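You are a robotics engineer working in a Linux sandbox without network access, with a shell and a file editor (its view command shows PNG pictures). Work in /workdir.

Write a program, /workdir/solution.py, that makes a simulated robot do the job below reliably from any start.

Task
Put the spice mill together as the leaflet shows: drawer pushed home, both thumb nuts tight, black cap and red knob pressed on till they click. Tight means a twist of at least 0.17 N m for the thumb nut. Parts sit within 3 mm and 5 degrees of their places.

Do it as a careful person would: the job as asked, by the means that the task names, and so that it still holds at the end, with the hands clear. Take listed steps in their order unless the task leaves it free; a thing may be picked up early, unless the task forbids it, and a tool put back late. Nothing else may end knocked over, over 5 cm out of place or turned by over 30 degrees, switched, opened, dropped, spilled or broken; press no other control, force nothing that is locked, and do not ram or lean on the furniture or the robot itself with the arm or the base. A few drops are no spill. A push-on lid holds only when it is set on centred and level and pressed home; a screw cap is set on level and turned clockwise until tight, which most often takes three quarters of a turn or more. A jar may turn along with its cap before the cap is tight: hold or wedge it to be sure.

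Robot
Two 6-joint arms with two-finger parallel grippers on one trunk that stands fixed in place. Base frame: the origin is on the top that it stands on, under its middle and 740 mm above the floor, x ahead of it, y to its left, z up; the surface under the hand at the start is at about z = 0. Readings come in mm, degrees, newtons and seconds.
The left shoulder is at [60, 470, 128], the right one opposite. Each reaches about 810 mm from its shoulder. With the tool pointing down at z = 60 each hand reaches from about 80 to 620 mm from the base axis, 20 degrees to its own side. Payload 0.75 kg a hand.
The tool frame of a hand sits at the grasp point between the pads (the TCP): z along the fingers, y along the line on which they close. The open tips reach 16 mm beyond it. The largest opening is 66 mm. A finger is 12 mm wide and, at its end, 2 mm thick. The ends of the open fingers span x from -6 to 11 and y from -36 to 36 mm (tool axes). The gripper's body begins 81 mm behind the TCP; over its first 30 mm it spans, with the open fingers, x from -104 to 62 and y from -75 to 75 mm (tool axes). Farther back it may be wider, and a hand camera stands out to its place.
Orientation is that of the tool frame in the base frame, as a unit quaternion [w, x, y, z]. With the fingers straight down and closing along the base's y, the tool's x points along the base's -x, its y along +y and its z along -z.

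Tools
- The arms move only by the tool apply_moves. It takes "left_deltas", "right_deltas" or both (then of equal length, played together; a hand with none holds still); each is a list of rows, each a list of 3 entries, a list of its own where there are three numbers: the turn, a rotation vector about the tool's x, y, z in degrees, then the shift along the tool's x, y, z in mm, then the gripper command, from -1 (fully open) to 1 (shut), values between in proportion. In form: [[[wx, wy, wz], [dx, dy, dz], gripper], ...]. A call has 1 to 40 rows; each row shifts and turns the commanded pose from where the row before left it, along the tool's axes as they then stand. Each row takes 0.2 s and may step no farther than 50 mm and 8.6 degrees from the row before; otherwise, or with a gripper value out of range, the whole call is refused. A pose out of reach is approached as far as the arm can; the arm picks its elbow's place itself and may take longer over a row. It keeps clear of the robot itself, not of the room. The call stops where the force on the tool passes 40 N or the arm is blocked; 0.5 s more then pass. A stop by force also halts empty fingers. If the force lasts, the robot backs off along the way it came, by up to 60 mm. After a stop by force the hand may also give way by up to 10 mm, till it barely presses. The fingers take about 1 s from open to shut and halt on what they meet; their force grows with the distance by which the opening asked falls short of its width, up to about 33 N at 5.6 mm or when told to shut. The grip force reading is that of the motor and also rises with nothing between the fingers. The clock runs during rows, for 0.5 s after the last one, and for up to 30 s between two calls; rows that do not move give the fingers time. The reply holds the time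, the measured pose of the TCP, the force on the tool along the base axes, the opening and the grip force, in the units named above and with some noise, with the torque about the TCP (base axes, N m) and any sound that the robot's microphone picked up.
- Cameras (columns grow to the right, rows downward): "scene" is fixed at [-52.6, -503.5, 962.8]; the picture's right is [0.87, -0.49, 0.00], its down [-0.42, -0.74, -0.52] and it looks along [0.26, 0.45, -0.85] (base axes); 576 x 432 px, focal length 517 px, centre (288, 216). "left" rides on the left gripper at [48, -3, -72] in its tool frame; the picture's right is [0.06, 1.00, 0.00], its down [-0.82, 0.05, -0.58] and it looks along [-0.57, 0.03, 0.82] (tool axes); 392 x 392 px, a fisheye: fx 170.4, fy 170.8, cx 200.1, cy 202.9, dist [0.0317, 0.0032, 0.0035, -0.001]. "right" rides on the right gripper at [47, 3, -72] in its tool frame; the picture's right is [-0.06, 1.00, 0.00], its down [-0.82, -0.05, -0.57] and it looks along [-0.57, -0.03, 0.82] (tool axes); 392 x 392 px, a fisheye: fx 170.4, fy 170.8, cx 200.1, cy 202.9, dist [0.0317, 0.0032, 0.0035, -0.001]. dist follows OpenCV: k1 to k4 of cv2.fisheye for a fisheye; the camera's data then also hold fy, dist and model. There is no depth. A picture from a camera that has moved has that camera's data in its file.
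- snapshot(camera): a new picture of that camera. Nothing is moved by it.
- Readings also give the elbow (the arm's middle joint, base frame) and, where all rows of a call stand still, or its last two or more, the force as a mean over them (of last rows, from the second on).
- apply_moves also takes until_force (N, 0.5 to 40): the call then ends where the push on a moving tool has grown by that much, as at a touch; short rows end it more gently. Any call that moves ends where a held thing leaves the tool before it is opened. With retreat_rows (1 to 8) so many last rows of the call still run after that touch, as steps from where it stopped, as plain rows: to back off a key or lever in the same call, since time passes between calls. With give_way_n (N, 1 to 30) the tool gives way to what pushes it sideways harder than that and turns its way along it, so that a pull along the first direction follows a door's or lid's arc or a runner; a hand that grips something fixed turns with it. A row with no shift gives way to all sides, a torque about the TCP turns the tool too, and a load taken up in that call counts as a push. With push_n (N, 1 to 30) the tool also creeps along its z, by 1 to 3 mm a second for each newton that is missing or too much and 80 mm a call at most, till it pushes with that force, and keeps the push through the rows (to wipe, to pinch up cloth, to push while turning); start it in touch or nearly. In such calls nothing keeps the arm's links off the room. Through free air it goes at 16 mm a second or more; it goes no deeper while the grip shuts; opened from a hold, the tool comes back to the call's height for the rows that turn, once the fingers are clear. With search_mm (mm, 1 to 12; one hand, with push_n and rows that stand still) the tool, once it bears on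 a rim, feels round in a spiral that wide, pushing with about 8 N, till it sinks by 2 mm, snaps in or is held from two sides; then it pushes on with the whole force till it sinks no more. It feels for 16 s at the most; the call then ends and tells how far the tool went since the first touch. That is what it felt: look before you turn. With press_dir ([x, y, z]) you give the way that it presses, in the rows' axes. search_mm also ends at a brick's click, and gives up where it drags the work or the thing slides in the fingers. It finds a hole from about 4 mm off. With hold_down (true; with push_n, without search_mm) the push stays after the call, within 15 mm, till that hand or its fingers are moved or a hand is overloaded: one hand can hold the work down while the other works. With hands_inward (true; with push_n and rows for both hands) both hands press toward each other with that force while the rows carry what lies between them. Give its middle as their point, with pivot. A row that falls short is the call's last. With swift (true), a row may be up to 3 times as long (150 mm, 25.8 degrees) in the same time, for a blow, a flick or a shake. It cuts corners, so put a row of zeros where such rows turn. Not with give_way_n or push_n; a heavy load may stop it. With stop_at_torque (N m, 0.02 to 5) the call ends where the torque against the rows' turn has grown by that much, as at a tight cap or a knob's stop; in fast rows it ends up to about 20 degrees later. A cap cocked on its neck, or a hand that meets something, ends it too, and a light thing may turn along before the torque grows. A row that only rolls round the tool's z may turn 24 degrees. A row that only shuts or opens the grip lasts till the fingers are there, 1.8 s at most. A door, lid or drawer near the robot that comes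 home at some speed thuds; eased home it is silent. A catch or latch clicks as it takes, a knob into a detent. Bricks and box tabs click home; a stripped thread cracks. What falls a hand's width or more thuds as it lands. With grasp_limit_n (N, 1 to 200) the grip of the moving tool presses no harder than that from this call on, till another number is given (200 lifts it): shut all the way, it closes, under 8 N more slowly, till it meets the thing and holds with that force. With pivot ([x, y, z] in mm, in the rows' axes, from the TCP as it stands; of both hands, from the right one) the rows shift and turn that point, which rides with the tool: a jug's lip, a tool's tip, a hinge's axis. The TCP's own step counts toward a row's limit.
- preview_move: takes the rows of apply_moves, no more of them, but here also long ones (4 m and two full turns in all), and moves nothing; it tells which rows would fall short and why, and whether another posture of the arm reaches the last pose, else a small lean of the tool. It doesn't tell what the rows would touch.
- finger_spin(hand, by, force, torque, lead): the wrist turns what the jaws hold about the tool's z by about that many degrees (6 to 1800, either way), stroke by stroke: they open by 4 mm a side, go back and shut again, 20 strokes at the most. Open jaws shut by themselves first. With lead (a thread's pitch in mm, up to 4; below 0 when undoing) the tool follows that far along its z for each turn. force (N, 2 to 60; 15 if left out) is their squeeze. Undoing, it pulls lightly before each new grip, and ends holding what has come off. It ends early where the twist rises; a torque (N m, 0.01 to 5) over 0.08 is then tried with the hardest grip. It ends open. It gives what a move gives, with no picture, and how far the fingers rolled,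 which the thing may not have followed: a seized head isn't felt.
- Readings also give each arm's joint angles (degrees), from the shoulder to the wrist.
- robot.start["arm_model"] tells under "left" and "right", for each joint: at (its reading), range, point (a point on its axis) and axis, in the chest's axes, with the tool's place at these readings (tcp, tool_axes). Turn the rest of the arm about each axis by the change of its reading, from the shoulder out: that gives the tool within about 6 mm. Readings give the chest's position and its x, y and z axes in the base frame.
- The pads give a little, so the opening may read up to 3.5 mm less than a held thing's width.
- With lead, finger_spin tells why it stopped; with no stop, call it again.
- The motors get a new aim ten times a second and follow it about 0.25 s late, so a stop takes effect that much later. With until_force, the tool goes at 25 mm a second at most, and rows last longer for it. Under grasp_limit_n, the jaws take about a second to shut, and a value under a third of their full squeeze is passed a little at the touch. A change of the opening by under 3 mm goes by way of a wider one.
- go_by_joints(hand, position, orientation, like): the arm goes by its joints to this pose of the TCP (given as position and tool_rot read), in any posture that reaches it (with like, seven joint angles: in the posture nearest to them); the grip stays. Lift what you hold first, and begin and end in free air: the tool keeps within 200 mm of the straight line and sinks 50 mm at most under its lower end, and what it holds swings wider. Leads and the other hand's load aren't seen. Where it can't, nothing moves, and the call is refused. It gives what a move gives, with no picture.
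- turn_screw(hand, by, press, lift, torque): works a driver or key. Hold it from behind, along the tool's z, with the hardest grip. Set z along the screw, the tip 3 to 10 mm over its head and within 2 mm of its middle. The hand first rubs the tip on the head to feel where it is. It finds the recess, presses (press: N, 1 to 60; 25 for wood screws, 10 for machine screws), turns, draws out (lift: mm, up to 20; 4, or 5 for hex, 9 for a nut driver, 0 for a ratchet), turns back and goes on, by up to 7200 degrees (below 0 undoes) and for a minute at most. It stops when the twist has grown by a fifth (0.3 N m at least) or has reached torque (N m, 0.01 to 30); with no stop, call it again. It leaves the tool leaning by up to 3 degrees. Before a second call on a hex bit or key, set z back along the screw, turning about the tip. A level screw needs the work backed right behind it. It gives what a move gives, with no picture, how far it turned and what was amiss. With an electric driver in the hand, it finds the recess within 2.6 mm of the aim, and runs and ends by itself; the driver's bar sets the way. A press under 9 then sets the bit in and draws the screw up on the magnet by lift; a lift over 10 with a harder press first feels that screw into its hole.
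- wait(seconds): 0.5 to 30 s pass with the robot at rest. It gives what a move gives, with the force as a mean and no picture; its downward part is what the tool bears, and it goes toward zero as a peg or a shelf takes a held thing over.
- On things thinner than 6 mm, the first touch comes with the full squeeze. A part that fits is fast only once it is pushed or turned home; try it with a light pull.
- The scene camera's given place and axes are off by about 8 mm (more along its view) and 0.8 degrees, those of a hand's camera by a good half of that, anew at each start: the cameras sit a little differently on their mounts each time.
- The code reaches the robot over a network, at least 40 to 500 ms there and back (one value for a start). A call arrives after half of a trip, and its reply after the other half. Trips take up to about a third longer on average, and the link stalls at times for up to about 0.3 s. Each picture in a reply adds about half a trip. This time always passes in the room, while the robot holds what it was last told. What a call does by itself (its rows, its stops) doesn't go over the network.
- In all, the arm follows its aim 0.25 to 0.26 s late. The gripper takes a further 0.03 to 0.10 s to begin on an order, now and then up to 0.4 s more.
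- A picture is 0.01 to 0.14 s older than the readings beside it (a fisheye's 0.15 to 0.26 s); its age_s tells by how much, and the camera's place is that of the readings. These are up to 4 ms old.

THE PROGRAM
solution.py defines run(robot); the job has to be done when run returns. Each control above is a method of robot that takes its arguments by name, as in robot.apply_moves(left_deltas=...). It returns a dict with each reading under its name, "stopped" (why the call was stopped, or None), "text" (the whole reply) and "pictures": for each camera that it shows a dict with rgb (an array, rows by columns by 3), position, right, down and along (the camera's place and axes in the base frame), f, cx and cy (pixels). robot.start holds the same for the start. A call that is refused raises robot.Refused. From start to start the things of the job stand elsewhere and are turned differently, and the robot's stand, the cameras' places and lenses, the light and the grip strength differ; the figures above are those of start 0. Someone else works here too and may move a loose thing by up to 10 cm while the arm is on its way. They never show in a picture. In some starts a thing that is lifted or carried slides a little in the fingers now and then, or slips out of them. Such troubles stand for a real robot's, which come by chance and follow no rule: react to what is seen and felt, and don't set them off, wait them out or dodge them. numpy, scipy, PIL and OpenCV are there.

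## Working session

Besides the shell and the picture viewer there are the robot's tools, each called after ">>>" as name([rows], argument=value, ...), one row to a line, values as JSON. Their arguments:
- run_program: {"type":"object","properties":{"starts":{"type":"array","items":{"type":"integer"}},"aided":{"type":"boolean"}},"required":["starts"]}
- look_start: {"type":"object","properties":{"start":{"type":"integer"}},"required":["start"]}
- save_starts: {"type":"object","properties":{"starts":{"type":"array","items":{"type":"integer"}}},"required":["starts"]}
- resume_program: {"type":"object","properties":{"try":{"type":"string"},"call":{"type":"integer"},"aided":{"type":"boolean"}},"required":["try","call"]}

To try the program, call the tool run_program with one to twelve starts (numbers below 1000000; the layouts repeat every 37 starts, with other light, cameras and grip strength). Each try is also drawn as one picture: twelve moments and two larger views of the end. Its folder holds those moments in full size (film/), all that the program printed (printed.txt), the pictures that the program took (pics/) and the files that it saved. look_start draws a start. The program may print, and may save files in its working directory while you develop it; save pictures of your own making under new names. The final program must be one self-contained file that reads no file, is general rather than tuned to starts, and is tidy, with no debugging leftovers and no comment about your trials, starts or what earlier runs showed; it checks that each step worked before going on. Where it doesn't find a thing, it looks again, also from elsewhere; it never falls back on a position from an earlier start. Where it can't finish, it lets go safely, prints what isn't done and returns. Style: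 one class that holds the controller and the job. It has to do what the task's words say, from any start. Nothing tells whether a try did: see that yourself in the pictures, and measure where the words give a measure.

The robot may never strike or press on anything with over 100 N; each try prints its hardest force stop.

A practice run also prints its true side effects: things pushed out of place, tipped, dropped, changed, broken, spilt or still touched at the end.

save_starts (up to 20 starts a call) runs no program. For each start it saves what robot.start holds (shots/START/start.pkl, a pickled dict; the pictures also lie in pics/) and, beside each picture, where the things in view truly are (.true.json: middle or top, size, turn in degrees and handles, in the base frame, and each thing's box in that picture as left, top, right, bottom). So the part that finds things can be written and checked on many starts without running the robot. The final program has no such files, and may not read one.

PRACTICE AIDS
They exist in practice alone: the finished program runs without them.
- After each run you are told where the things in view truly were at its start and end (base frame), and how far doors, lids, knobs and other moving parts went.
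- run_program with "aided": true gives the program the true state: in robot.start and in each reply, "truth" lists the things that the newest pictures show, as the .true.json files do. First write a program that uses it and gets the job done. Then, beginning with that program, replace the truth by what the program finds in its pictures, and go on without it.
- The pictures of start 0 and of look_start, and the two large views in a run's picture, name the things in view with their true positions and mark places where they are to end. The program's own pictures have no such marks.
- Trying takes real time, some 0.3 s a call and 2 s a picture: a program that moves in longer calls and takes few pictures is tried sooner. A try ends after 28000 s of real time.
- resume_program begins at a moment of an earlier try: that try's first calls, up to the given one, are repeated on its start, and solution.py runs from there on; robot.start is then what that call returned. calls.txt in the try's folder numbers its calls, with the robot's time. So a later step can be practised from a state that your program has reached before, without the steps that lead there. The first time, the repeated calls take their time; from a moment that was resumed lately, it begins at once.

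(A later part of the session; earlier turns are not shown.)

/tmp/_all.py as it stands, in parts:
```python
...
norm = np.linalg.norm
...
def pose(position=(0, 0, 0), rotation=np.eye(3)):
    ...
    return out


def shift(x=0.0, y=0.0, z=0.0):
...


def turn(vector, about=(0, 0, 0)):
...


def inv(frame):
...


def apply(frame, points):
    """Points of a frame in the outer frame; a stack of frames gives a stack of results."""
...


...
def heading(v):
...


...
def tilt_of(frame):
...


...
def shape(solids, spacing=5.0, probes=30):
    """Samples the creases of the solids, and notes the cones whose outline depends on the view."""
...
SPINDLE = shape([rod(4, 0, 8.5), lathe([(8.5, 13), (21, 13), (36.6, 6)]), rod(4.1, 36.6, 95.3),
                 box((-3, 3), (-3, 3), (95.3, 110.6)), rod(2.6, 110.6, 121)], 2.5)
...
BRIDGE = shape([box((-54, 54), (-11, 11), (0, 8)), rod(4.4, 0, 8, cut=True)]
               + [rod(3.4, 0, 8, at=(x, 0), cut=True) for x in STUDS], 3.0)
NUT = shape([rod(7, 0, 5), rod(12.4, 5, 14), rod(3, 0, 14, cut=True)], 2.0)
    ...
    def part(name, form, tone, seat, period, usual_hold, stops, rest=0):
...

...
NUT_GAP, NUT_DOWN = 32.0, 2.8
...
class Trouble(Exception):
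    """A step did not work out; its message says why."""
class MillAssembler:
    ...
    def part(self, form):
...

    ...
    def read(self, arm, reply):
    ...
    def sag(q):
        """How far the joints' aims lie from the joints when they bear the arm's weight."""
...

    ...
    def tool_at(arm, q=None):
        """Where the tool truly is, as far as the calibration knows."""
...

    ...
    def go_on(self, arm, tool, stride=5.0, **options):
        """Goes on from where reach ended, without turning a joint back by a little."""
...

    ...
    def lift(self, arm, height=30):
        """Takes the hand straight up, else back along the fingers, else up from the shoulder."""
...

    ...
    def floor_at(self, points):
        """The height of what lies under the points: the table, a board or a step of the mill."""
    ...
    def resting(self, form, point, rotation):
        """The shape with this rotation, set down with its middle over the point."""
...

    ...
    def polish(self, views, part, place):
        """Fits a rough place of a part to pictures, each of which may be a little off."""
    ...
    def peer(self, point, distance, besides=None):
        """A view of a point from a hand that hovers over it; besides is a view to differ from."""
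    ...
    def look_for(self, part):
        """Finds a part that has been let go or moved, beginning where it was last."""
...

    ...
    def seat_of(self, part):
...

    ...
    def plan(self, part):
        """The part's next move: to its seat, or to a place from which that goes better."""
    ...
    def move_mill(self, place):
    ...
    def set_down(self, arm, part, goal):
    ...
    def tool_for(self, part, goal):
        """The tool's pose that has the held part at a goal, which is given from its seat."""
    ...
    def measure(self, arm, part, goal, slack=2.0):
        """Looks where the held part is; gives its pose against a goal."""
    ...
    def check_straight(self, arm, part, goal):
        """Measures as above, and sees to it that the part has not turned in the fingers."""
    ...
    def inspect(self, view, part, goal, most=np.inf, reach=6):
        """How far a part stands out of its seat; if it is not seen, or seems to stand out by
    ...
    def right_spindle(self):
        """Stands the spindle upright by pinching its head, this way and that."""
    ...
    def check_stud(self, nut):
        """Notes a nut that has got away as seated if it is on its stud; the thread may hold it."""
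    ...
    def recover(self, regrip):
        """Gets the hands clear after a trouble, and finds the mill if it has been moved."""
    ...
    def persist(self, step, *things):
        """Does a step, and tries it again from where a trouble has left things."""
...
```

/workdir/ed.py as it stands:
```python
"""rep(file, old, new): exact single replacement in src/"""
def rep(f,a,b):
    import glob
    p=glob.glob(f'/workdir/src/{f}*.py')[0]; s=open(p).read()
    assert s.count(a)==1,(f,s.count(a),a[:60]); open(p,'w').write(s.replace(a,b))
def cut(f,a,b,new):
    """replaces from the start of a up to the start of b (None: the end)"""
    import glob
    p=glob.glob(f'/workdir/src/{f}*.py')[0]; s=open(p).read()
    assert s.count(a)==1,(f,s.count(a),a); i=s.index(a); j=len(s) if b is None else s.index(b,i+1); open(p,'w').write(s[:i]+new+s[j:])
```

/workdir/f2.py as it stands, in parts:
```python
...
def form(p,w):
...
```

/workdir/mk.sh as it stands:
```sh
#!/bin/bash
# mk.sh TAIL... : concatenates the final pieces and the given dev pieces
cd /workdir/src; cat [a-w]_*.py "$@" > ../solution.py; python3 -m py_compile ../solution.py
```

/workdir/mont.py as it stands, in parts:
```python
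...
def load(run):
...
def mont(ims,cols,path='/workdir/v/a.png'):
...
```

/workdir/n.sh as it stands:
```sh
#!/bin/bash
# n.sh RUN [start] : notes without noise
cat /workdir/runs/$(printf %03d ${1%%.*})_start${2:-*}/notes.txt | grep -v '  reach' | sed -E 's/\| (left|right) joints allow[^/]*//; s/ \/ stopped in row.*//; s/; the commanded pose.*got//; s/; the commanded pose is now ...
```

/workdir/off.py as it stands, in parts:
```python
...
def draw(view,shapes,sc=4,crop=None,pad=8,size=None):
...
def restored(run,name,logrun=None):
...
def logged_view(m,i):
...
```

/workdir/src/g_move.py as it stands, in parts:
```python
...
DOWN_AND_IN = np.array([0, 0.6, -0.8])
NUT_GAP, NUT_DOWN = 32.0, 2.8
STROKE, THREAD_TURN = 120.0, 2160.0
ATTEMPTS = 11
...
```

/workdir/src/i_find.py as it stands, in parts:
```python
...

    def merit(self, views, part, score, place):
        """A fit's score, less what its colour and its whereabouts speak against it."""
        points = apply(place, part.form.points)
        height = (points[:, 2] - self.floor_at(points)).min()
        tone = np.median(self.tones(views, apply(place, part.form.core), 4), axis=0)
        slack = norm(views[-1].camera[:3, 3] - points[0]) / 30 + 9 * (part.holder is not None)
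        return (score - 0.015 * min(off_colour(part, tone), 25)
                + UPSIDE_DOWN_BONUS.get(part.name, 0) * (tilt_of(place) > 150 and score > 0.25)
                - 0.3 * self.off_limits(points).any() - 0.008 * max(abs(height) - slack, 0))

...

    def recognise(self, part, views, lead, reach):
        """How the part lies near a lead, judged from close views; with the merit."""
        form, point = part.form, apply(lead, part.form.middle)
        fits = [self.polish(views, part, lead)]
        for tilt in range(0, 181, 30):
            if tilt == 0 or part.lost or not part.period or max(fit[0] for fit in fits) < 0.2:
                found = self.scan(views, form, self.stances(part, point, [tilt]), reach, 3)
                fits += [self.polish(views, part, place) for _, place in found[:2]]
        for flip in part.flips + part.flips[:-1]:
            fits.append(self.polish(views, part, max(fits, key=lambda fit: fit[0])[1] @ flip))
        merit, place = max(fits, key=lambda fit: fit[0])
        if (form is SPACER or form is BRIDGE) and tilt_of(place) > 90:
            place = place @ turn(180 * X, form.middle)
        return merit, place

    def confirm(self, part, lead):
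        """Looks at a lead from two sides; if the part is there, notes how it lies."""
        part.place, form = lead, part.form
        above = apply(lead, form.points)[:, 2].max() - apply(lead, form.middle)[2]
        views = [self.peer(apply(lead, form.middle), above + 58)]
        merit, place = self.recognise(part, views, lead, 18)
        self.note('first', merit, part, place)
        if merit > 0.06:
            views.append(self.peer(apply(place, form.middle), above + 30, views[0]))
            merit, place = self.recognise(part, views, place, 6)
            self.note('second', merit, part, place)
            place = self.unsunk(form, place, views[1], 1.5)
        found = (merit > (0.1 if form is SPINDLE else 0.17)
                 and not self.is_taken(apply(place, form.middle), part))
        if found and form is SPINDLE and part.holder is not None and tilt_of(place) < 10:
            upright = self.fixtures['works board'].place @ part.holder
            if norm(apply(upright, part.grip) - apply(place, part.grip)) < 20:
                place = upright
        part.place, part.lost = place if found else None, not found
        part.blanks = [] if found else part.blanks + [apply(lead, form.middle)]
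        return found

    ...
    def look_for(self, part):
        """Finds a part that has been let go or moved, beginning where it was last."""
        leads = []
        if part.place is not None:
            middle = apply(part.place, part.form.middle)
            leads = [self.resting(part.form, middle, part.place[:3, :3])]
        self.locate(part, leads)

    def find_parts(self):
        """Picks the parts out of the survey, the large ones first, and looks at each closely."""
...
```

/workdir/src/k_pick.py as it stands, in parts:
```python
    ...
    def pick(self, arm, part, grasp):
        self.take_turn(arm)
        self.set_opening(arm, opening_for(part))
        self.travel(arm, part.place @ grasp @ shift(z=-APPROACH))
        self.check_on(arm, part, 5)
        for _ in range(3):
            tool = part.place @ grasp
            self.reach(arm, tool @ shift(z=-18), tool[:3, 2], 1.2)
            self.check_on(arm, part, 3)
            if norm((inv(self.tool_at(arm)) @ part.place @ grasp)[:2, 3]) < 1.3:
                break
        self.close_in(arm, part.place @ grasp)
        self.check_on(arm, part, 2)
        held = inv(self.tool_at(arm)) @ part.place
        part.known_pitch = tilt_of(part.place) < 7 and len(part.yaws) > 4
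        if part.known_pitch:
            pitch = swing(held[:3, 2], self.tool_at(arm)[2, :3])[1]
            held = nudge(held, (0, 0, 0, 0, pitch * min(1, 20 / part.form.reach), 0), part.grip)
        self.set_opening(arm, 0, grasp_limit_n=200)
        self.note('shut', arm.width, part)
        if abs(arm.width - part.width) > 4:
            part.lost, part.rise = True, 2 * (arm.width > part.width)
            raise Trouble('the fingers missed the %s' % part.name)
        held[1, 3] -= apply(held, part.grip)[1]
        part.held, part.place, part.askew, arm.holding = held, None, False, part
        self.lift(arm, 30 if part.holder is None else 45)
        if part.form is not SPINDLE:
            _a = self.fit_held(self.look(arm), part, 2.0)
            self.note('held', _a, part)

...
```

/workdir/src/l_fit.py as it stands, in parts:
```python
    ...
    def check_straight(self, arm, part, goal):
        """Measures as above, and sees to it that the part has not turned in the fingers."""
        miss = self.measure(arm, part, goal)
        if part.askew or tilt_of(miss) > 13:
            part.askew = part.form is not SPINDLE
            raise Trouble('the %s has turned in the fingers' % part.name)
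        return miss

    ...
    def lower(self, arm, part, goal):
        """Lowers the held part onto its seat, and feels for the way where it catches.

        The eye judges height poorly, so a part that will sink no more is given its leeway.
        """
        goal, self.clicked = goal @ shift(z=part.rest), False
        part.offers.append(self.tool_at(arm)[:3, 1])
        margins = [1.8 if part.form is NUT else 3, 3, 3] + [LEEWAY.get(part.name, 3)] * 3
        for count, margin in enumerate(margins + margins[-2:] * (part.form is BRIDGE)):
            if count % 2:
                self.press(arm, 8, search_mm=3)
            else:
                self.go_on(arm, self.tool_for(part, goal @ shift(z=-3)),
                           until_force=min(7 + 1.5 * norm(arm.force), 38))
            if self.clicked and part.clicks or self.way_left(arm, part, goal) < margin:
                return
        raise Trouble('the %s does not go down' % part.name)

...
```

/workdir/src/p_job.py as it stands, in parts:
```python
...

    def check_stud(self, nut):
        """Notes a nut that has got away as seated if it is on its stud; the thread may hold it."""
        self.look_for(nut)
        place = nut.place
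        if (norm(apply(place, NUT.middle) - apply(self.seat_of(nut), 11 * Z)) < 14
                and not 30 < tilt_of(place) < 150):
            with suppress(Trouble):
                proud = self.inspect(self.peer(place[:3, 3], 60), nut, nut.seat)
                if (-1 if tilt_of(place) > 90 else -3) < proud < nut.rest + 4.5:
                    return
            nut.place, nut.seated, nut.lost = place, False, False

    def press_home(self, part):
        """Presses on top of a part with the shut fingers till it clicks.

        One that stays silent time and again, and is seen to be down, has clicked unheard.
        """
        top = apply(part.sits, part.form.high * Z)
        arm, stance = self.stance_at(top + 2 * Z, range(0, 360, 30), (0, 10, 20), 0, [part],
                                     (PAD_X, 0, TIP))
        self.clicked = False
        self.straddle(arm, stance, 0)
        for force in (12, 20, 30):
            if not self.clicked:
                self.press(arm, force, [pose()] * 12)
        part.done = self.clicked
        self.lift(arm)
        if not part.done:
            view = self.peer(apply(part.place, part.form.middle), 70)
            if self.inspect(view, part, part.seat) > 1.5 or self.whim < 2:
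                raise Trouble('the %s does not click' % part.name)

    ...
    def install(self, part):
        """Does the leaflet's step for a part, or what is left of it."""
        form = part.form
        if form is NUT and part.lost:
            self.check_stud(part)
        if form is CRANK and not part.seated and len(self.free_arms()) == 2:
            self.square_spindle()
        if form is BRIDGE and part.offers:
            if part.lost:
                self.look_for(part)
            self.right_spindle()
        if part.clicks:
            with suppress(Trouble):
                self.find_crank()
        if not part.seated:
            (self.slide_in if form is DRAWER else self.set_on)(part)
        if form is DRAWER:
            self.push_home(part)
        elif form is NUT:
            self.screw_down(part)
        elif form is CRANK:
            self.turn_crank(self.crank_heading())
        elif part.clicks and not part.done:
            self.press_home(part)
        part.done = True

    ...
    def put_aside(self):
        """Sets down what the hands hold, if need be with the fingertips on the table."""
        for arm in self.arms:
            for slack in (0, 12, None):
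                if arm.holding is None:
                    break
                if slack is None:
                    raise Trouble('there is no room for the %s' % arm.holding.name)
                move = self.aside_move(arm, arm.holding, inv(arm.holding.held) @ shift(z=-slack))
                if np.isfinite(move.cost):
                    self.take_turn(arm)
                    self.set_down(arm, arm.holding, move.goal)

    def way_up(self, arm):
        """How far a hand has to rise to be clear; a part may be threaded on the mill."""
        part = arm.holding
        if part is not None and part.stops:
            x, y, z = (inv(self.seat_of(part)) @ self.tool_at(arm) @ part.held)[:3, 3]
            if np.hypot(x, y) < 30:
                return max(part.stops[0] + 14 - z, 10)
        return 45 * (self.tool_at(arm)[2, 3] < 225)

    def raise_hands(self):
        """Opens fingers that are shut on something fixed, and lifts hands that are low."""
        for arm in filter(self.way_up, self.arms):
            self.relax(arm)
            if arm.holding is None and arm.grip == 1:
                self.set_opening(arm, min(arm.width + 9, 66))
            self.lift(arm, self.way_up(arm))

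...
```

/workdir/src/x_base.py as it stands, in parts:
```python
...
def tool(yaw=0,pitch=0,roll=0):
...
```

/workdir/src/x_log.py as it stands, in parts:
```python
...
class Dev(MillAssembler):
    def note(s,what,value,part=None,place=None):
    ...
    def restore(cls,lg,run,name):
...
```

```bash
cd /workdir && W=190 ./n.sh 48 141 | sed -n '/^===== bridge/,$p' | head -48
```

```text
===== bridge
254 p81 478s plan 0.84 left True 0.00
257 p82 490s bridge check 0.56 @[359.7 352.5 27.8] t2.9 err[10. 1. -1.] T0 y-0
261 p83 495s bridge check 0.57 @[359.6 352.6 28.2] t2.9 err[10. 1. -1.] T0 y-0
262 p83 497s close_in [-0.15 -0.65 0.75]
264 p84 499s bridge check 0.53 @[359.2 352.7 28.2] t2.8 err[ 9. 1. -1.] T0 y-0
265 p84 501s bridge shut 22.00 @[359.2 352.7 28.2] t2.8 err[ 9. 1. -1.] T0 y-0
267 p85 504s bridge held 0.56 held[ 3.5 -0.2 10.9] ax[0.3 0.1] 
269 p86 510s bridge measure 0.38 0.28 [ 4.11 2.32 69.37] [-2.24 0.82 -0.19] held[ 3.5 -0. 10.4] ax[-0.2 -1.2] true[ -4.2 3.5 196. ] y-180 t2
273 p87 515s bridge measure 0.38 0.34 [0.87 1.36 0.93] [-0.56 -0.21 -0.15] held[ 3.5 -0.1 10.1] ax[-0.4 -1.6] true[ -0.6 3.6 179. ] y-180 t1
277 p88 520s bridge measure 0.38 0.35 [-1.43 -1.87 -0.69] [ 0.4 -0.8 -0.28] held[ 3.4 -0. 9.9] ax[-0.8 -1.8] true[ 0.4 5.3 179. ] y-180 t1
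284 p89 530s wide 0.35 0.35 0.53
284 p89 530s bridge measure 0.35 0.32 [1.49 1.64 0.67] [-0.5 0.6 0.22] held[ 3.5 0.1 10.3] ax[-0.6 -1.8] true[ -1.2 2.7 179. ] y-180 t2
286 p90 535s wide 0.09 0.39 0.53
286 p90 535s bridge measure 0.39 0.30 [-0.31 -0.06 23.81] [ 6.72 -0.03 -0.02] held[ 4.2 0.4 -7.1] ax[-2.5 4.4] true[ 0.7 3.9 151. ] y-180 t10
 call 287 {'push_n': 8, 'search_mm': 3} STOP r2: it sank and bears again, or is held from two sides / the left tool went since the first touch: [0.9, 0.0, -7.8]
289 p91 546s wide 0.18 0.40 0.53
289 p91 546s bridge measure 0.40 0.30 [-1.5 0.14 25.16] [ 6.03 -0.7 0.09] held[ 4. 0.3 -15.2] ax[-2.4 4.4] true[ 0.4 5.3 151. ] y-180 t9
 call 290 {'until_force': np.float64(14.478970517390746)} STOP r5: FORCE
291 p92 548s bridge measure 0.39 0.29 [-1.13 0.16 25.45] [ 2.35 -0.49 0.2 ] held[ 3.9 0.3 -15.6] ax[-4.2 4.3] true[ 1. 6.1 151. ] y-180 t6
 call 292 {'push_n': 8, 'search_mm': 3} STOP r2: it sank and bears again, or is held from two sides / the left tool went since the first touch: [1.0, -0.3, -8.9]
294 p93 565s wide 0.08 0.31 0.53
294 p93 565s bridge measure 0.31 0.29 [ 0.62 -4.52 21.17] [2.87 0.43 0.25] held[ 3.6 0.3 -24.7] ax[-5.1 4.2] true[ 0.1 6.6 151. ] y-180 t5
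 call 295 {'until_force': np.float64(10.238054971738435)} STOP r3: FORCE
296 p94 568s wide 0.27 0.26 0.53
296 p94 568s bridge measure 0.27 0.29 [ 0.68 -4.7 21.28] [ 2.51 -0.24 0.19] held[ 3.5 0.2 -24.8] ax[-5.4 3.9] true[ -0.4 5.8 151. ] y-180 t5
 call 297 {'push_n': 8, 'search_mm': 3} / the left tool went since the first touch: [-0.4, 0.0, -3.4]
297 p94 586s TROUBLE the bridge slipped out of the fingers
===== bridge
303 p95 595s bridge first 0.27 @[356.7 75.1 91. ] t85.5 err[ -0. -2. -59.] T20 y0
305 p96 602s bridge second 0.10 @[363.3 79.7 92.7] t18.9 err[ 6. 3. -57.] T20 y1
311 p99 620s bridge first 0.11 @[250.8 22.2 13.2] t80.1 err[-106. -55. -137.] T20 y-1
313 p100 625s bridge second 0.12 @[256.2 18.6 12.9] t84.8 err[-101. -58. -137.] T20 y-1
316 p101 638s bridge first 0.20 @[339.5 -12.4 0.7] t8.6 err[ -18. -89. -149.] T20 y-90
318 p102 642s bridge second 0.17 @[343.6 -15.6 16.8] t23.7 err[ -13. -93. -133.] T20 y90
318 p102 642s stance 0.71 left [-0. 0. -1.] [-0.91 -0.42 -0. ]
326 p104 658s straddle [-0.17 -0.31 17.45]
327 p104 661s close_in [ 0.06 -0.27 1.9 ]
328 p104 662s close_in [ 0.38 -0.15 2. ]
329 p104 664s close_in [ 0.69 -0.87 -1.69]
331 p104 672s pinched 13.80 [ 2. -2.2 -1.7]
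333 p104 675s stance 0.46 left [-0. 0. -1.] [-0.42 -0.91 0. ]
339 p106 683s straddle [ 0.71 -0.19 16.46]
340 p106 686s close_in [ 0.72 -1.1 1.46]
342 p106 689s pinched 7.30 [ 0.2 -0.3 -0.5]
344 p106 692s stance 0.53 left [-0. 0. -1.] [-0.91 -0.42 -0. ]
350 p108 700s straddle [ 0.25 -0.28 17.34]
351 p108 703s close_in [ 0.9 -1.51 0.65]
```

```bash
cd /workdir && cp -r src src_bak_0150 && python3 sh.py 048.141 "[90,94,95,96,109,110]" 400 3 && W=190 ./n.sh 48 141 | sed -n '/^===== bridge/,$p' | sed -n 49,62p; sed -n '/def home_in/,/def scan/p' src/h_survey.py src/d_vis.py | head -50; sed -n '/def covers/,/^$/p' src/*.py | head -20
```

```text
353 p108 705s pinched 5.00 [-2.2 2. 0.6]
355 p108 709s TROUBLE no hand gets a hold of the bridge
===== bridge
360 p109 720s bridge first 0.13 @[343.4 -15.4 23.7] t47.9 err[ -12. -89. -118.] T16 y84
362 p110 725s bridge second 0.11 @[343.8 -16.8 18.2] t52.0 err[ -11. -91. -124.] T16 y85
370 p113 752s bridge first -0.02 @[347. 41.2 92.4] t84.2 err[ -8. -33. -50.] T16 y59
406 p130 821s bridge first 0.15 @[398.2 72.8 112.5] t37.4 err[ 43. -1. -30.] T16 y-7
408 p131 828s bridge second 0.04 @[401.8 72.2 109.7] t49.2 err[ 47. -2. -32.] T16 y-14
411 p132 848s bridge first 0.02 @[377.4 -8.7 14.3] t56.9 err[ 22. -83. -128.] T16 y82
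414 p133 856s bridge first 0.09 @[384.2 181.6 18.4] t89.5 err[ 29. 108. -124.] T16 y61
416 p134 864s bridge second 0.12 @[390.5 185.8 16.4] t67.1 err[ 35. 112. -126.] T16 y56
416 p134 864s TROUBLE the bridge is nowhere to be seen
===== bridge
453 p151 946s bridge first 0.17 @[ 467.1 -261.9 6.6] t79.7 err[ 112. -336. -135.] T16 y-33
    def home_in(self, views, form, place, spread, blur, tries=500):
        """Random search round a place, narrowing; spread is for shifts and turns."""
        for scale in (1.0, 0.55, 0.3):
            steps = self.random.normal(size=(tries, 6)) * spread * scale
            steps[0] = 0
            middle, turns = apply(place, form.middle), rot(steps[:, 3:])
            places = pose(middle + steps[:, :3] - turns @ middle, turns) @ place
            scores = self.support(views, form, places, round(max(0.7, blur * scale), 1))
            place = places[scores.argmax()]
        return place, scores.max()

    @staticmethod
    def nearest_views(views, point, count):
        """The views that show a point best."""
        def worth(view):
            inside = apply(inv(view.camera), point + 25 * np.vstack([np.eye(3), -np.eye(3)]))
            return np.mean(sample(view.free, project(view.lens, inside)) / norm(inside, axis=1))
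        return [view for view in sorted(views, key=worth, reverse=True)[:count] if worth(view) > 0]

    def sight(self, view, thing, slack):
        """Measures where a fixture lies in one view, for the calibration."""
        view.sightings.pop(thing.name, None)
        place, form = thing.place, thing.form
        if len(visible_edges(view, form, inv(view.camera) @ place)[0]) < 50:
            return
        if slack > 3:
            place, _ = self.home_in([view], form, place, slack * np.array([1, 1, .6, .12, .12, .2]),
                                    1.5 + slack / 6, 900)
        place = inv(view.camera) @ place
        found = fit_edges([(view, form, self.covers(view.camera, [thing]))],
                          lambda x: [nudge(place, x, form.middle)], (8, 8, 8, 3, 3, 3))
        if found.score > 0.22 and found.count >= 50:
            view.sightings[thing.name] = (nudge(place, found.x, form.middle), found.information)

    def calibrate(self):
        """Fits the arms' joint offsets and seats, and the fixtures' places, to all sightings."""
        names = list(self.fixtures)
        starts = [self.fixtures[name].place for name in names]
        seen = [(view, names.index(name), *sighting)
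                for view in self.views for name, sighting in view.sightings.items()]
        middles = np.array([self.fixtures[names[k]].form.middle for _, k, _, _ in seen])[:, None]
        measured = np.array([place for _, _, place, _ in seen])
        weights = []
        for (view, _, _, information), middle in zip(seen, apply(measured, middles)[:, 0]):
            lever = middle - apply(inv(view.arm.mount), -WRIST_TO_TCP * Z)
            play = np.vstack([np.radians(np.cross(np.eye(3), lever)).T, np.eye(3)]) * 0.4
            spread = 2 * np.linalg.inv(information) + play @ play.T + np.diag([.3] * 3 + [.01] * 3)
            weights.append(np.linalg.cholesky(np.linalg.inv(spread)).T)
        sigma = np.r_[np.tile((1, 1, 1, 2.2, 2.2, 2.2, 3, 3, 2, 0.3, 0.3), 2),
                      np.tile((200, 200, 50), len(names))]
    def covers(self, camera, but=()):
        """The tall things that may hide others, in a camera's frame."""
        things = [self.fixtures.get('mill')] + [part for part in self.parts if part.seated]
        return [(thing.form, inv(camera) @ thing.place) for thing in things
                if thing is not None and not any(thing is other for other in but)]
```

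View /workdir/v/a.png

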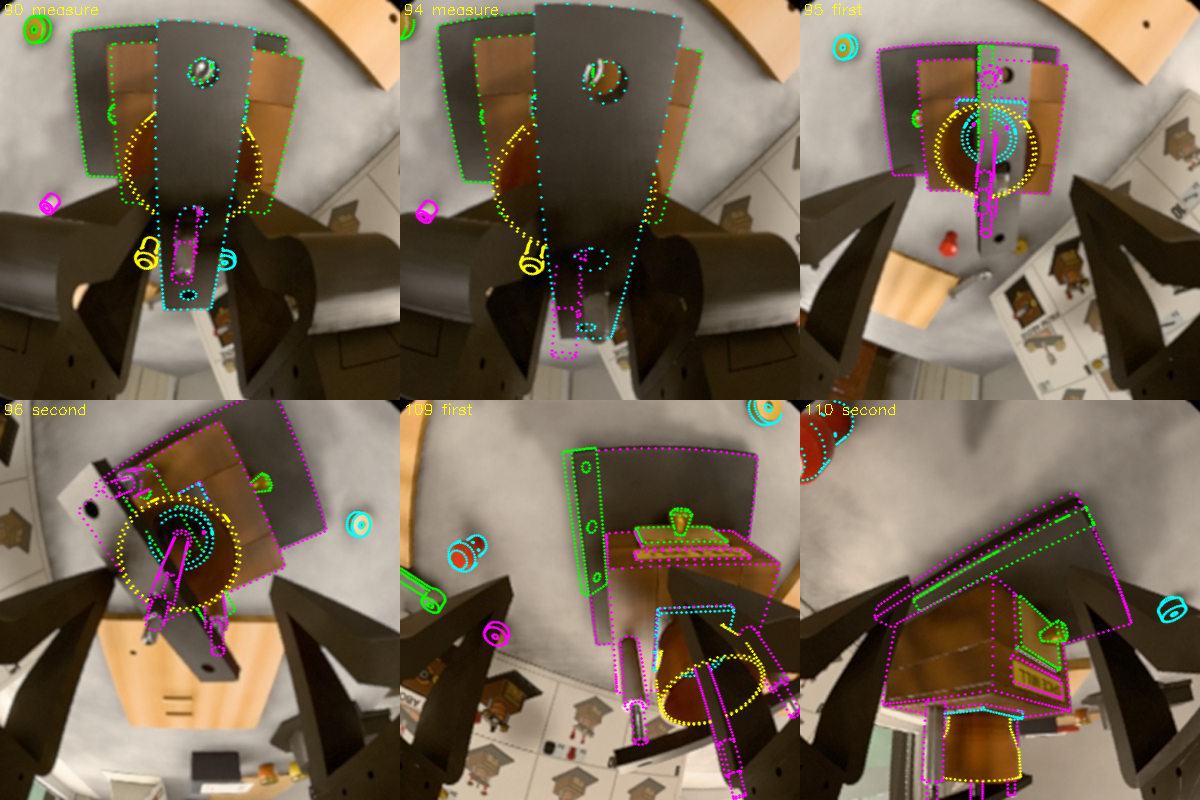

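```bash
cd /workdir && cat > /tmp/e.py <<'EOF'
from ed import *
rep('l_fit','''        """Measures as above, and sees to it that the part has not turned in the fingers."""
        miss = self.measure(arm, part, goal)
        if part.askew or tilt_of(miss) > 13:
            part.askew = part.form is not SPINDLE
            raise Trouble('the %s has turned in the fingers' % part.name)
''','''        """Measures as above, and sees to it that the part is still held well."""
        miss = self.measure(arm, part, goal)
        if part.askew or tilt_of(miss) > 13 or apply(part.held, part.grip)[2] < -4:
            part.askew = part.form is not SPINDLE
            raise Trouble('the %s has shifted in the fingers' % part.name)
''')
rep('l_fit','''                self.go_on(arm, self.tool_for(part, goal @ shift(z=-3)),
''','''                height = ON_THE_STUDS if part.form is BRIDGE and count == 0 else -3
                self.go_on(arm, self.tool_for(part, goal @ shift(z=height)),
''')
rep('g_move','''NUT_GAP, NUT_DOWN = 32.0, 2.8
''','''ON_THE_STUDS, NUT_GAP, NUT_DOWN = 14.0, 32.0, 2.8
''')
rep('i_find','''    def merit(self, views, part, score, place):
''','''    def thread_left(self, part, place, within):
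        """How far a part has to rise to be off the mill, if it is in line with its seat."""
        x, y, z = (inv(self.seat_of(part)) @ place)[:3, 3]
        threaded = part.stops and np.hypot(x, y) < within and z > -15
        return max(part.stops[0] + 14 - z, 0) if threaded else 0

    def merit(self, views, part, score, place):
''')
rep('i_find','''        height = (points[:, 2] - self.floor_at(points)).min()
        tone =''','''        height = (points[:, 2] - self.floor_at(points)).min()
        if self.thread_left(part, place, 12):
            height = 0
        tone =''')
rep('i_find','''        fits = [self.polish(views, part, lead)]
        for tilt''','''        fits = [self.polish(views, part, lead)]
        if self.thread_left(part, lead, 30):
            fits += [self.polish(views, part, place) for place in self.hangings(part, lead)]
        for tilt''')
rep('i_find','''    def recognise(self, part, views, lead, reach):
''','''    def hangings(self, part, place):
        """The ways in which a part, turned as at this place, may have caught over its seat."""
        seat = self.seat_of(part)
        seat = seat @ turn(Z * heading((inv(seat) @ place)[:3, 0]))
        return [seat @ shift(z=height) @ turn(X * roll, part.form.middle)
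                for height in np.arange(0, part.stops[0], 6) for roll in (0, -18, 18)]

    def recognise(self, part, views, lead, reach):
''')
rep('i_find','''            leads = [self.resting(part.form, middle, part.place[:3, :3])]
''','''            leads = [self.resting(part.form, middle, part.place[:3, :3])]
            if self.thread_left(part, part.place, 30):
                leads.insert(0, part.place)
''')
rep('k_pick','''        self.lift(arm, 30 if part.holder is None else 45)
''','''        self.lift(arm, max(self.thread_left(part, self.tool_at(arm) @ held, 30),
                           30 if part.holder is None else 45))
''')
cut('p_job','''        part = arm.holding
        if part is not None and part.stops:''','''    def raise_hands''','''        part, tool = arm.holding, self.tool_at(arm)
        threaded = 0 if part is None else self.thread_left(part, tool @ part.held, 30)
        return max(threaded, 10) if threaded else 45 * (tool[2, 3] < 225)

''')
rep('p_job','''            for slack in (0, 12, None):
''','''            for slack in (0, 12, 24, None):
''')
rep('p_job','''                    self.set_down(arm, arm.holding, move.goal)
''','''                    self.set_down(arm, arm.holding, shift(z=max(slack - 12, 0)) @ move.goal)
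''')
cut('p_job','''    def check_stud(self, nut):''','''    def press_home''','''    def check_seat(self, part):
        """Finds a part that has got away, and notes it as seated if it has dropped into place."""
        self.look_for(part)
        place, middle = part.place, part.form.middle
        if (norm(apply(place, middle) - apply(self.seat_of(part), middle + 4 * Z)) < 14
                and not 30 < tilt_of(place) < 150):
            with suppress(Trouble):
                proud = self.inspect(self.peer(apply(place, middle), 55), part, part.seat)
                if (-1 if tilt_of(place) > 90 else -3) < proud < part.rest + 4.5:
                    return
            part.place, part.seated, part.lost = place, False, False

''')
rep('p_job','''        if form is NUT and part.lost:
            self.check_stud(part)
''','''        if part.lost and (form is NUT or part.clicks):
            self.check_seat(part)
''')
EOF
PYTHONPATH=. python3 /tmp/e.py && cat > t_hang.py <<'EOF'
from off import *
m=restored('048_start141','4','048.141'); part=m.part(BRIDGE)
d=m.d
l=d['log'][94]; 
last=l['camera']@[p for k,p in l['shapes'] if k=='BRIDGE'][0]
m.move_mill(l['camera']@[p for k,p in l['shapes'] if k=='MILL'][0])
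part.holder=None; part.lost=True; part.place=last
print(m.thread_left(part,last,30),(inv(m.seat_of(part))@last)[:3,3])
v=[logged_view(m,95),logged_view(m,96)]
t=time.time(); me,p=m.recognise(part,v[:1],last,18); print(me,(inv(m.seat_of(part))@p)[:3,3],tilt_of(p),time.time()-t)
t=time.time(); me,p2=m.recognise(part,v,p,6); print(me,(inv(m.seat_of(part))@p2)[:3,3],tilt_of(p2),time.time()-t)
part.place=p2
mont([draw(x,[(BRIDGE,inv(x.camera)@p2)],crop=(60,50,340,330),size=450) for x in v],2)
m.note=lambda *a:print(a[:2])
mv=m.plan(part)
EOF
python3 t_hang.py; sed -n '/def right_spindle/,/^$/p;/def square_spindle/,/def screw_down/p' src/m_screw.py | head -90
```

```text
42.7217757631723 [-0.68  4.7  21.28]
0.5002625588461856 [-3.33  4.77 22.61] 21.52378580079867 1.0652751922607422
0.5882866362528258 [-2.03  5.02 19.66] 19.244415838755913 1.6978933811187744
('plan', (np.float64(4.919582258783995), 'left', True, np.float64(-6.1631516015240285e-15)))
    def right_spindle(self):
        """Stands the spindle upright by pinching its head, this way and that."""
        for first in (0, 90, 0):
            with suppress(Trouble):
                self.pinch(SPINDLE_SQUARE, first + np.array([-25, 0, 25, 155, 180, 205]), 40,
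                           [self.part(SPINDLE)])

    def square_spindle(self):
        """Turns the spindle till the fingers lie flat on its square, in line with the mill."""
        for twist in (0, 30, 0, 30, 0):
            width = self.pinch(SPINDLE_SQUARE, range(-twist, 360 - twist, 90), 22,
                               [self.part(SPINDLE)], twist)
            if twist == 0 and width < 5.4:
                return
```

View /workdir/v/a.png

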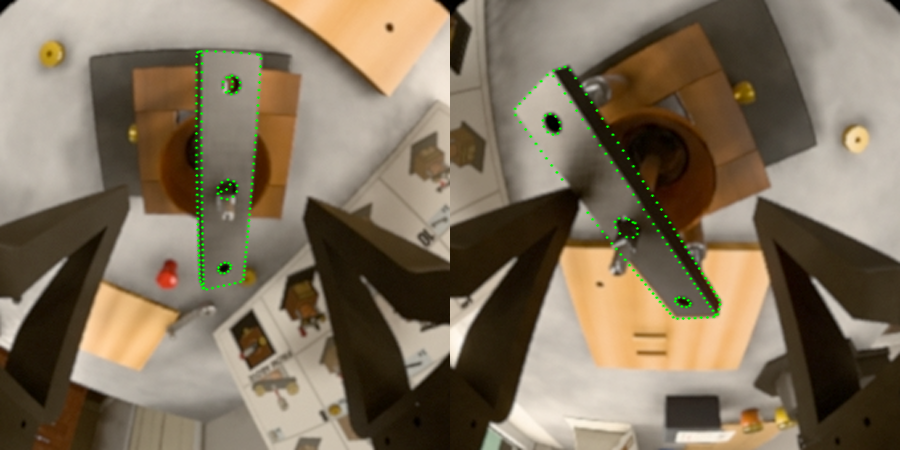

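```bash
cd /workdir && cat > /tmp/e.py <<'EOF'
from ed import *
rep('p_job','''                self.look_for(part)
            self.right_spindle()
''','''                self.look_for(part)
            if part.place is None or not self.thread_left(part, part.place, 30):
                self.right_spindle()
''')
EOF
PYTHONPATH=. python3 /tmp/e.py; cat > /tmp/s.py <<'EOF'
import re,glob,collections,numpy as np
T=collections.defaultdict(list);F=collections.defaultdict(list)
for f in sorted(glob.glob('/workdir/runs/0[34]*/notes.txt')):
    if int(f.split('/')[-2][:3])<36: continue
    for l in open(f):
        m=re.match(r'\d+ p\d+ \d+s (.*) second (\S+) @.* err\[(.*)\]',l)
        if m:
            e=np.array([float(x) for x in m[3].split()]); (T if np.linalg.norm(e)<28 else F)[m[1]].append(float(m[2]))
for k in T: print(k,len(T[k]),'true low',sorted(T[k])[:7],'false high',sorted(F[k])[-6:])
EOF
python3 /tmp/s.py
```

```text
ring burr 88 true low [0.04, 0.22, 0.25, 0.26, 0.27, 0.29, 0.29] false high [0.11, 0.12, 0.13, 0.14, 0.15, 0.17]
drawer 101 true low [0.43, 0.43, 0.44, 0.44, 0.49, 0.5, 0.5] false high [-0.02, 0.09, 0.1, 0.14]
bridge 87 true low [0.3, 0.43, 0.46, 0.46, 0.47, 0.55, 0.56] false high [0.18, 0.19, 0.19, 0.2, 0.25, 0.26]
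spindle 87 true low [0.04, 0.05, 0.07, 0.08, 0.09, 0.09, 0.1] false high [0.07, 0.08, 0.08, 0.09, 0.09, 0.1]
hopper 100 true low [0.15, 0.15, 0.18, 0.26, 0.29, 0.32, 0.34] false high [0.12, 0.13, 0.15, 0.15, 0.16, 0.18]
thumb nut 205 true low [0.15, 0.16, 0.17, 0.18, 0.18, 0.18, 0.22] false high [0.13, 0.13, 0.13, 0.13, 0.15, 0.18]
spacer 88 true low [0.31, 0.35, 0.37, 0.37, 0.38, 0.39, 0.4] false high [0.1, 0.1, 0.11, 0.11, 0.11, 0.14]
black cap 90 true low [0.0, 0.01, 0.04, 0.08, 0.11, 0.12, 0.16] false high [0.2, 0.21, 0.21, 0.25, 0.25, 0.28]
red knob 92 true low [0.12, 0.19, 0.22, 0.23, 0.24, 0.24, 0.24] false high [-0.12, -0.05]
crank 99 true low [0.05, 0.09, 0.14, 0.18, 0.21, 0.22, 0.23] false high [0.15, 0.16, 0.16, 0.17, 0.18, 0.19]
```

```bash
cd /workdir && cat > /tmp/s.py <<'EOF'
import re,glob,collections,numpy as np
for f in sorted(glob.glob('/workdir/runs/0[34]*/notes.txt')):
    if int(f.split('/')[-2][:3])<36: continue
    for l in open(f):
        m=re.match(r'\d+ p\d+ \d+s (.*) second (\S+) @.* err\[(.*)\]',l)
        if m:
            e=np.array([float(x) for x in m[3].split()]); far=np.linalg.norm(e)>28
            if far and float(m[2])>=0.17 or not far and float(m[2])<0.17 and m[1]!='spindle': print(f.split('/')[-2][:3]+'.'+f.split('/')[-2][9:],'FALSE' if far else 'miss',l.strip()[:100])
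EOF
python3 /tmp/s.py
```

```text
036.0 FALSE 429 p178 672s ring burr second 0.17 @[305.7 375.7  44.1] t86.7 err[ -3. 296. -43.] T169 y31
036.1 miss 71 p31 136s crank second 0.14 @[ 391.7 -174.4   13. ] t121.8 err[-15.  20.   2.] T0 y-171
036.1 miss 75 p33 147s crank second 0.09 @[ 389.6 -187.6   14.9] t90.9 err[-17.   6.   4.] T0 y-171
036.1 FALSE 1216 p484 1992s bridge second 0.17 @[167.2 375.3  16.7] t85.8 err[-115.  299.  -68.] T180 y-7
036.1 FALSE 1432 p582 2326s bridge second 0.20 @[162.6 431.4   8.2] t43.9 err[-119.  355.  -77.] T180 y-7
036.1 FALSE 1980 p787 3190s crank second 0.19 @[125.2 208.6  19. ] t105.1 err[-213.  161.   -7.] T0 y-59
036.1 FALSE 2446 p968 4105s black cap second 0.17 @[350.9  20.7  21.8] t32.3 err[ 64. 138.  14.] T180
036.1 FALSE 2500 p985 4205s black cap second 0.21 @[334.9  86.9  23.6] t21.4 err[38. 88. 16.] T180
036.1 FALSE 2519 p990 4241s black cap second 0.17 @[334.   86.1  24. ] t22.8 err[37. 87. 16.] T180
036.1 FALSE 2527 p994 4256s black cap second 0.18 @[334.1  88.2  24.5] t22.6 err[37. 89. 17.] T180
036.1 FALSE 2551 p999 4293s black cap second 0.19 @[333.1  85.7  23.1] t26.4 err[36. 87. 15.] T180
036.1 FALSE 2578 p1007 4336s black cap second 0.19 @[333.7  84.8  21.5] t157.6 err[37. 86. 14.] T180
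036.10 FALSE 933 p361 1470s bridge second 0.19 @[336.3 -72.5  14.6] t72.3 err[ -50. -152.  -11.] T90 y-0
036.10 FALSE 1510 p519 2323s crank second 0.17 @[ 419.3 -284.     9.3] t86.5 err[31. 63. -2.] T0 y-101
036.10 FALSE 1566 p545 2453s crank second 0.18 @[309.3 -58.3  21.7] t95.6 err[-79. 289.  11.] T0 y161
036.10 miss 1621 p560 2578s red knob second 0.12 @[228.8   9.7  14.9] t59.9 err[-0. -0.  4.] T82
036.3 FALSE 783 p305 1280s bridge second 0.18 @[291.  -32.6  11.1] t73.1 err[-59. -73. -74.] T0 y3
036.3 FALSE 1818 p699 2800s black cap second 0.17 @[430.5  80.9  13.8] t92.4 err[ 18. 147.   1.] T81
036.3 FALSE 1859 p719 2856s black cap second 0.18 @[350.5 -63.6  17.8] t91.5 err[-61.   2.   5.] T81
036.6 FALSE 720 p278 1264s hopper second 0.18 @[263.6  58.   38.9] t24.8 err[1594. -864.  752.] T78
036.6 FALSE 800 p309 1409s bridge second 0.26 @[268.9  91.5   6.5] t72.2 err[ 28. -79.  -7.] T11 y-62
036.6 FALSE 1653 p585 2826s black cap second 0.19 @[268.  209.1  23.9] t92.0 err[-77. 146.   1.] T89
036.6 FALSE 1675 p590 2861s black cap second 0.20 @[265.8 207.4  24.3] t91.5 err[-79. 144.   1.] T89
036.6 FALSE 1699 p596 2897s black cap second 0.21 @[262.1 206.8  23.1] t77.8 err[-83. 144.   0.] T89
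036.6 FALSE 1718 p601 2924s black cap second 0.20 @[260.1 206.9  23.7] t108.4 err[-85. 144.   1.] T89
036.6 FALSE 1746 p608 2972s black cap second 0.18 @[253.4 207.   22. ] t82.8 err[-92. 144.  -1.] T89
036.6 FALSE 1761 p612 3007s black cap second 0.28 @[253.8 208.6  20.7] t91.1 err[-91. 146.  -2.] T89
036.9 miss 50 p21 90s hopper second 0.15 @[485.4 336.9  26.9] t78.1 err[-1. -3.  1.] T78
036.9 miss 62 p27 113s hopper second 0.15 @[486.1 344.1  24.1] t104.3 err[ 0.  4. -2.] T78
037.2 miss 245 p111 541s crank second 0.05 @[ 335.4 -133.7    9.5] t81.9 err[-18.  19.  -1.] T0 y-179
037.5 FALSE 776 p252 1182s thumb nut second 0.18 @[133.9 334.7   4.5] t14.0 err[ 30. -50.  -2.] T0
038.17 FALSE 705 p177 1262s black cap second 0.17 @[310.4  77.9  20. ] t80.9 err[ -63. -298.   11.] T150
038.8 miss 75 p33 166s black cap second 0.00 @[ 460.2 -231.2    7.2] t6.8 err[ 3. -1. -1.] T0
038.8 FALSE 84 p37 187s black cap second 0.19 @[359.4 410.5  27.3] t106.3 err[-98. 641.  19.] T0
039.20 miss 66 p29 143s black cap second 0.04 @[398.4  -6.3   3.5] t3.6 err[ 4.  2. -4.] T0
039.20 FALSE 70 p31 156s black cap second 0.25 @[350.5 367.5  27.6] t89.0 err[-43. 375.  20.] T0
039.22 FALSE 317 p102 527s bridge second 0.19 @[334.9  -0.6  15.7] t9.2 err[  12.  -50. -122.] T90 y69
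040.8 miss 97 p44 221s black cap second 0.08 @[ 459.5 -231.2    9.3] t10.8 err[ 3. -1.  1.] T0
041.8 miss 75 p33 160s black cap second 0.01 @[ 459.9 -230.6    7.9] t7.7 err[ 3. -1. -0.] T0
041.8 miss 93 p41 200s black cap second 0.12 @[ 459.5 -229.6    5.5] t3.0 err[ 3.  0. -2.] T0
044.37 miss 75 p33 159s black cap second 0.11 @[383.9 -40.7   9. ] t3.9 err[ 3. -5.  1.] T0
044.37 miss 93 p41 196s black cap second 0.16 @[383.9 -40.4   9.2] t3.8 err[ 3. -4.  1.] T0
045.41 FALSE 88 p39 175s black cap second 0.20 @[369.4 354.6  28.9] t87.6 err[-13. 701.  11.] T0
045.44 miss 62 p27 134s ring burr second 0.04 @[430.3  71.5  13.3] t2.4 err[2. 4. 0.] T0 y-1
045.50 FALSE 58 p25 133s black cap second 0.25 @[366.2 287.6  28.3] t85.8 err[-70. 520.  20.] T0
047.132 miss 490 p134 742s thumb nut second 0.16 @[ 326.5 -250.2   22.1] t89.3 err[ 1. -0.  0.] T90
047.132 miss 554 p152 839s thumb nut second 0.15 @[ 328.6 -252.    22.3] t91.9 err[ 2. -1.  0.] T90
048.141 FALSE 318 p102 642s bridge second 0.17 @[343.6 -15.6  16.8] t23.7 err[ -13.  -93. -133.] T20 y90
048.141 FALSE 677 p251 1434s bridge second 0.25 @[383.5  86.3 114.6] t18.5 err[ 28.  12. -27.] T16 y-6
```

```bash
cd /workdir && cat > /tmp/e.py <<'EOF'
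from ed import *
rep('i_find','''        found = (merit > (0.1 if form is SPINDLE else 0.17)
''','''        found = (merit > {'spindle': 0.1, 'bridge': 0.24}.get(part.name, 0.17)
''')
EOF
PYTHONPATH=. python3 /tmp/e.py; cat src/x9.py; cat src/x8.py src/x7.py; grep -n "" runs/048_start141/calls.txt | sed -n '283,299p' | cut -c1-150; ls runs/048_start141
```

```text
@guarded
def run(lg):
    Dev(lg).run()


@guarded
def run(lg):
    m=Dev(lg); m.survey(); m.find_parts(); m.checkpoint('0')


def run(robot):
    lg=Logger(robot); m=Dev(lg)
    try:
        m.survey(); m.checkpoint('0')
        for arm in m.arms:
            c=m.fixtures['mill'].place[:3,3]; out=unit((c-arm.shoulder)*(1,1,0))
            for k,(T) in enumerate([pose(c-out*70+Z*185,hand_rotation(heading(out)+20,5)),pose((230,400*arm.side,150),hand_rotation(-20*arm.side,0))]):
                m.travel(arm,T); q0=m.joints_for(arm,T)
                for j in range(6):
                    lg.tag='j%d%d'%(k,j)
                    for d in (-1,1):
                        q=q0.copy(); q[j]+=2.5*d; m.follow(arm,[q,q0],20); m.look(arm)
            m.park(arm)
    finally: lg.save()
283:283 530.0 s apply_moves
284:284 530.4 s snapshot
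285:285 535.0 s apply_moves
286:286 535.5 s snapshot
287:287 544.4 s apply_moves
288:288 545.5 s go_by_joints
289:289 546.0 s snapshot
290:290 548.4 s apply_moves
291:291 548.9 s snapshot
292:292 563.9 s apply_moves
293:293 565.1 s go_by_joints
294:294 565.7 s snapshot
295:295 567.8 s apply_moves
296:296 568.2 s snapshot
297:297 586.4 s apply_moves
298:298 587.5 s go_by_joints
299:299 588.9 s apply_moves
calls.txt
ck_0.pkl
ck_1.pkl
ck_2.pkl
ck_3.pkl
ck_4.pkl
film
film.png
log.pkl
notes.txt
pics
printed.txt
solution.py
```

```bash
cd /workdir && grep -l restore src/x*.py; cat src/x10.py | head -40; cat src/x5.py src/x6.py; cat r.sh
```

```text
src/x6.py
src/x_log.py


class Drop(Dev):
    """lets parts fall on purpose, to practise what follows"""
    wanted=None
    def travel(s,arm,tool):
        part=arm.holding
        if part is None or not s.wanted or not s.wanted(part,tool): return super().travel(arm,tool)
        goal=s.joints_for(arm,tool); way=None if goal is None else s.route(arm,goal)
        if way is None: return super().travel(arm,tool)
        steps=s.steps_along(arm,[arm.q]+list(way),28.0); k=int(s.dice.integers(1,max(2,len(steps)+1-s.spare)))
        s.note('DROP',(k,len(steps)),part); arm.holding=None
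        rows=[[rotvec(st).tolist(),st[:3,3].tolist(),1.0 if i<k else max(-1,1-(part.width+14)/33)] for i,st in enumerate((steps+[pose()]*3)[:k+3])]
        s.read(arm,s.robot.apply_moves(**{arm.name+'_deltas':rows})); arm.grip=rows[-1][2]; arm.aim=arm.q; s.relax(arm)
        part.place,part.lost,part.holder=s.tool_at(arm)@part.held,True,None; part.drops=getattr(part,'drops',0)+1
        raise Trouble('the %s slipped out of the fingers'%part.name)
    def note(s,what,value,part=None,place=None):
        s.troubles=0; super().note(what,value,part,place)
    def cycle(s,part):
        arm,goal=s.fetch(part)
        s.travel(arm,s.fixtures['mill'].place@goal@shift(z=(part.stops or [70])[0]+14)@inv(part.held))
        s.look(arm); t=[t for t in s.robot.truth if t['name']==TRUE[part.name]]
        s.note('RESULT',(part.drops,[x['tilt'] for x in t if x['centre'][2]>70]),part)
        s.put_aside()
    def exercise(s,order,n):
        for k in order:
            part=s.parts[k]; part.drops=0; s.robot.say('=====',part.name); s.wanted=lambda p,tool: p.drops<n and p.move.final
            try: s.persist(s.cycle,part)
            except Trouble as t:
                s.robot.say('GAVE UP',part.name,t); s.wanted=None; s.persist(s.withdraw)
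            s.wanted=None; s.checkpoint('d%d'%k)
@guarded
def run(lg):
    m=Drop(lg); m.dice=np.random.default_rng(int(abs(lg.start['left_wrist_force'][0])*1000+abs(lg.start['left_position'][0])*10)); m.spare=1
    m.prepare_table(); m.exercise(range(11),2)


def run(robot):
    lg=Logger(robot); t0=time.time(); m=MillAssembler(lg)
    try:
        for arm in m.arms: m.stand(arm,*PARK)
        for arm in m.arms:
            lg.tag='fing'; m.set_opening(arm,20); m.look(arm); m.set_opening(arm,66); lg.tag='survey'
            for p in SURVEY:
                m.stand(arm,*p); m.look(arm)
                T=pose((p[0],p[1]*arm.side,p[2]),hand_rotation(p[3]*arm.side,p[4])); lg.notes.append((arm.name,arm.q,m.joints_for(arm,T),arm.aim))
            m.stand(arm,*PARK)
        lg.tag='scene'; lg.snapshot(camera='scene')
    finally: lg.notes.append((t0,time.time())); lg.save()


@guarded
def run(lg):
    m=Dev.restore(lg,'030_start0','9b'); mill=m.fixtures['mill']; arm=m.arms[1]; part=m.parts[9]; goal=part.seat
    def cr(): lg.say('   crank',rel_truth(lg.truth,'crank'),'knob',rel_truth(lg.truth,'red knob'),'cap',rel_truth(lg.truth,'black cap'))
    for k in (9,10):
        part=m.parts[k]
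        if k==10: part.seat=m.level(m.parts[8].sits)@shift(CRANK_THROW,0,4); arm,goal=m.get(part); m.bring(arm,part,goal)
        m.go_on(arm,mill.place@goal@shift(z=-3)@inv(part.held)); m.measure(arm,part,goal); cr()
        for f in (8,13,18,24,30):
            r=m.press(arm,f,[pose()]*12); lg.say(r['t'],r[arm.name+'_wrist_force']); m.measure(arm,part,goal); cr()
            if r.get('heard'): break
        m.leave(arm,part,goal); cr(); m.inspect(m.look(arm),m.parts[8],m.parts[8].seat)
        m.checkpoint(str(k))
r () 
{ 
    W=${W:-200} ./n.sh $1 $2 | awk -v a=$3 -v b=$4 '($1+0>=a && $1+0<=b) || ($1=="call" && $2>=a && $2<=b)'
}
r "$@"
```

```bash
cd /workdir && cat > src/x11.py <<'EOF'


@guarded
def run(lg):
    m=Dev.restore(lg,'048_start141','4'); d=pickle.load(open('/workdir/runs/048_start141/log.pkl','rb')); part=m.part(BRIDGE); arm=m.arms[0]
    hanging=lg.start['t']>560; l=d['log'][94 if hanging else 89]; shape=lambda n:[p for k,p in l['shapes'] if k==n][0]
    m.move_mill(l['camera']@shape('MILL')); del d
    m.read(arm,lg.start); arm.aim=arm.q+m.sag(arm.q); arm.grip=1.0
    part.holder=None; part.offers=[m.tool_at(arm)[:3,1]]; part.usual_fit=0.53
    if hanging:
        part.lost=True; part.place=l['camera']@shape('BRIDGE'); m.recover(False)
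    else:
        part.place=None; part.held=l['mount']@shape('BRIDGE'); arm.holding=part; part.known_pitch=True; part.move=Record(arm=arm,final=True)
        try: m.check_straight(arm,part,pose())
        except Trouble as t: m.note('TROUBLE',str(t))
        m.recover(False)
    m.persist(m.install,part)
    m.persist(m.install,m.parts[5])
EOF
./mk.sh x_log.py x11.py; ls runs | tail -3
```

```text
048_start141
048_start148
048_start169
```

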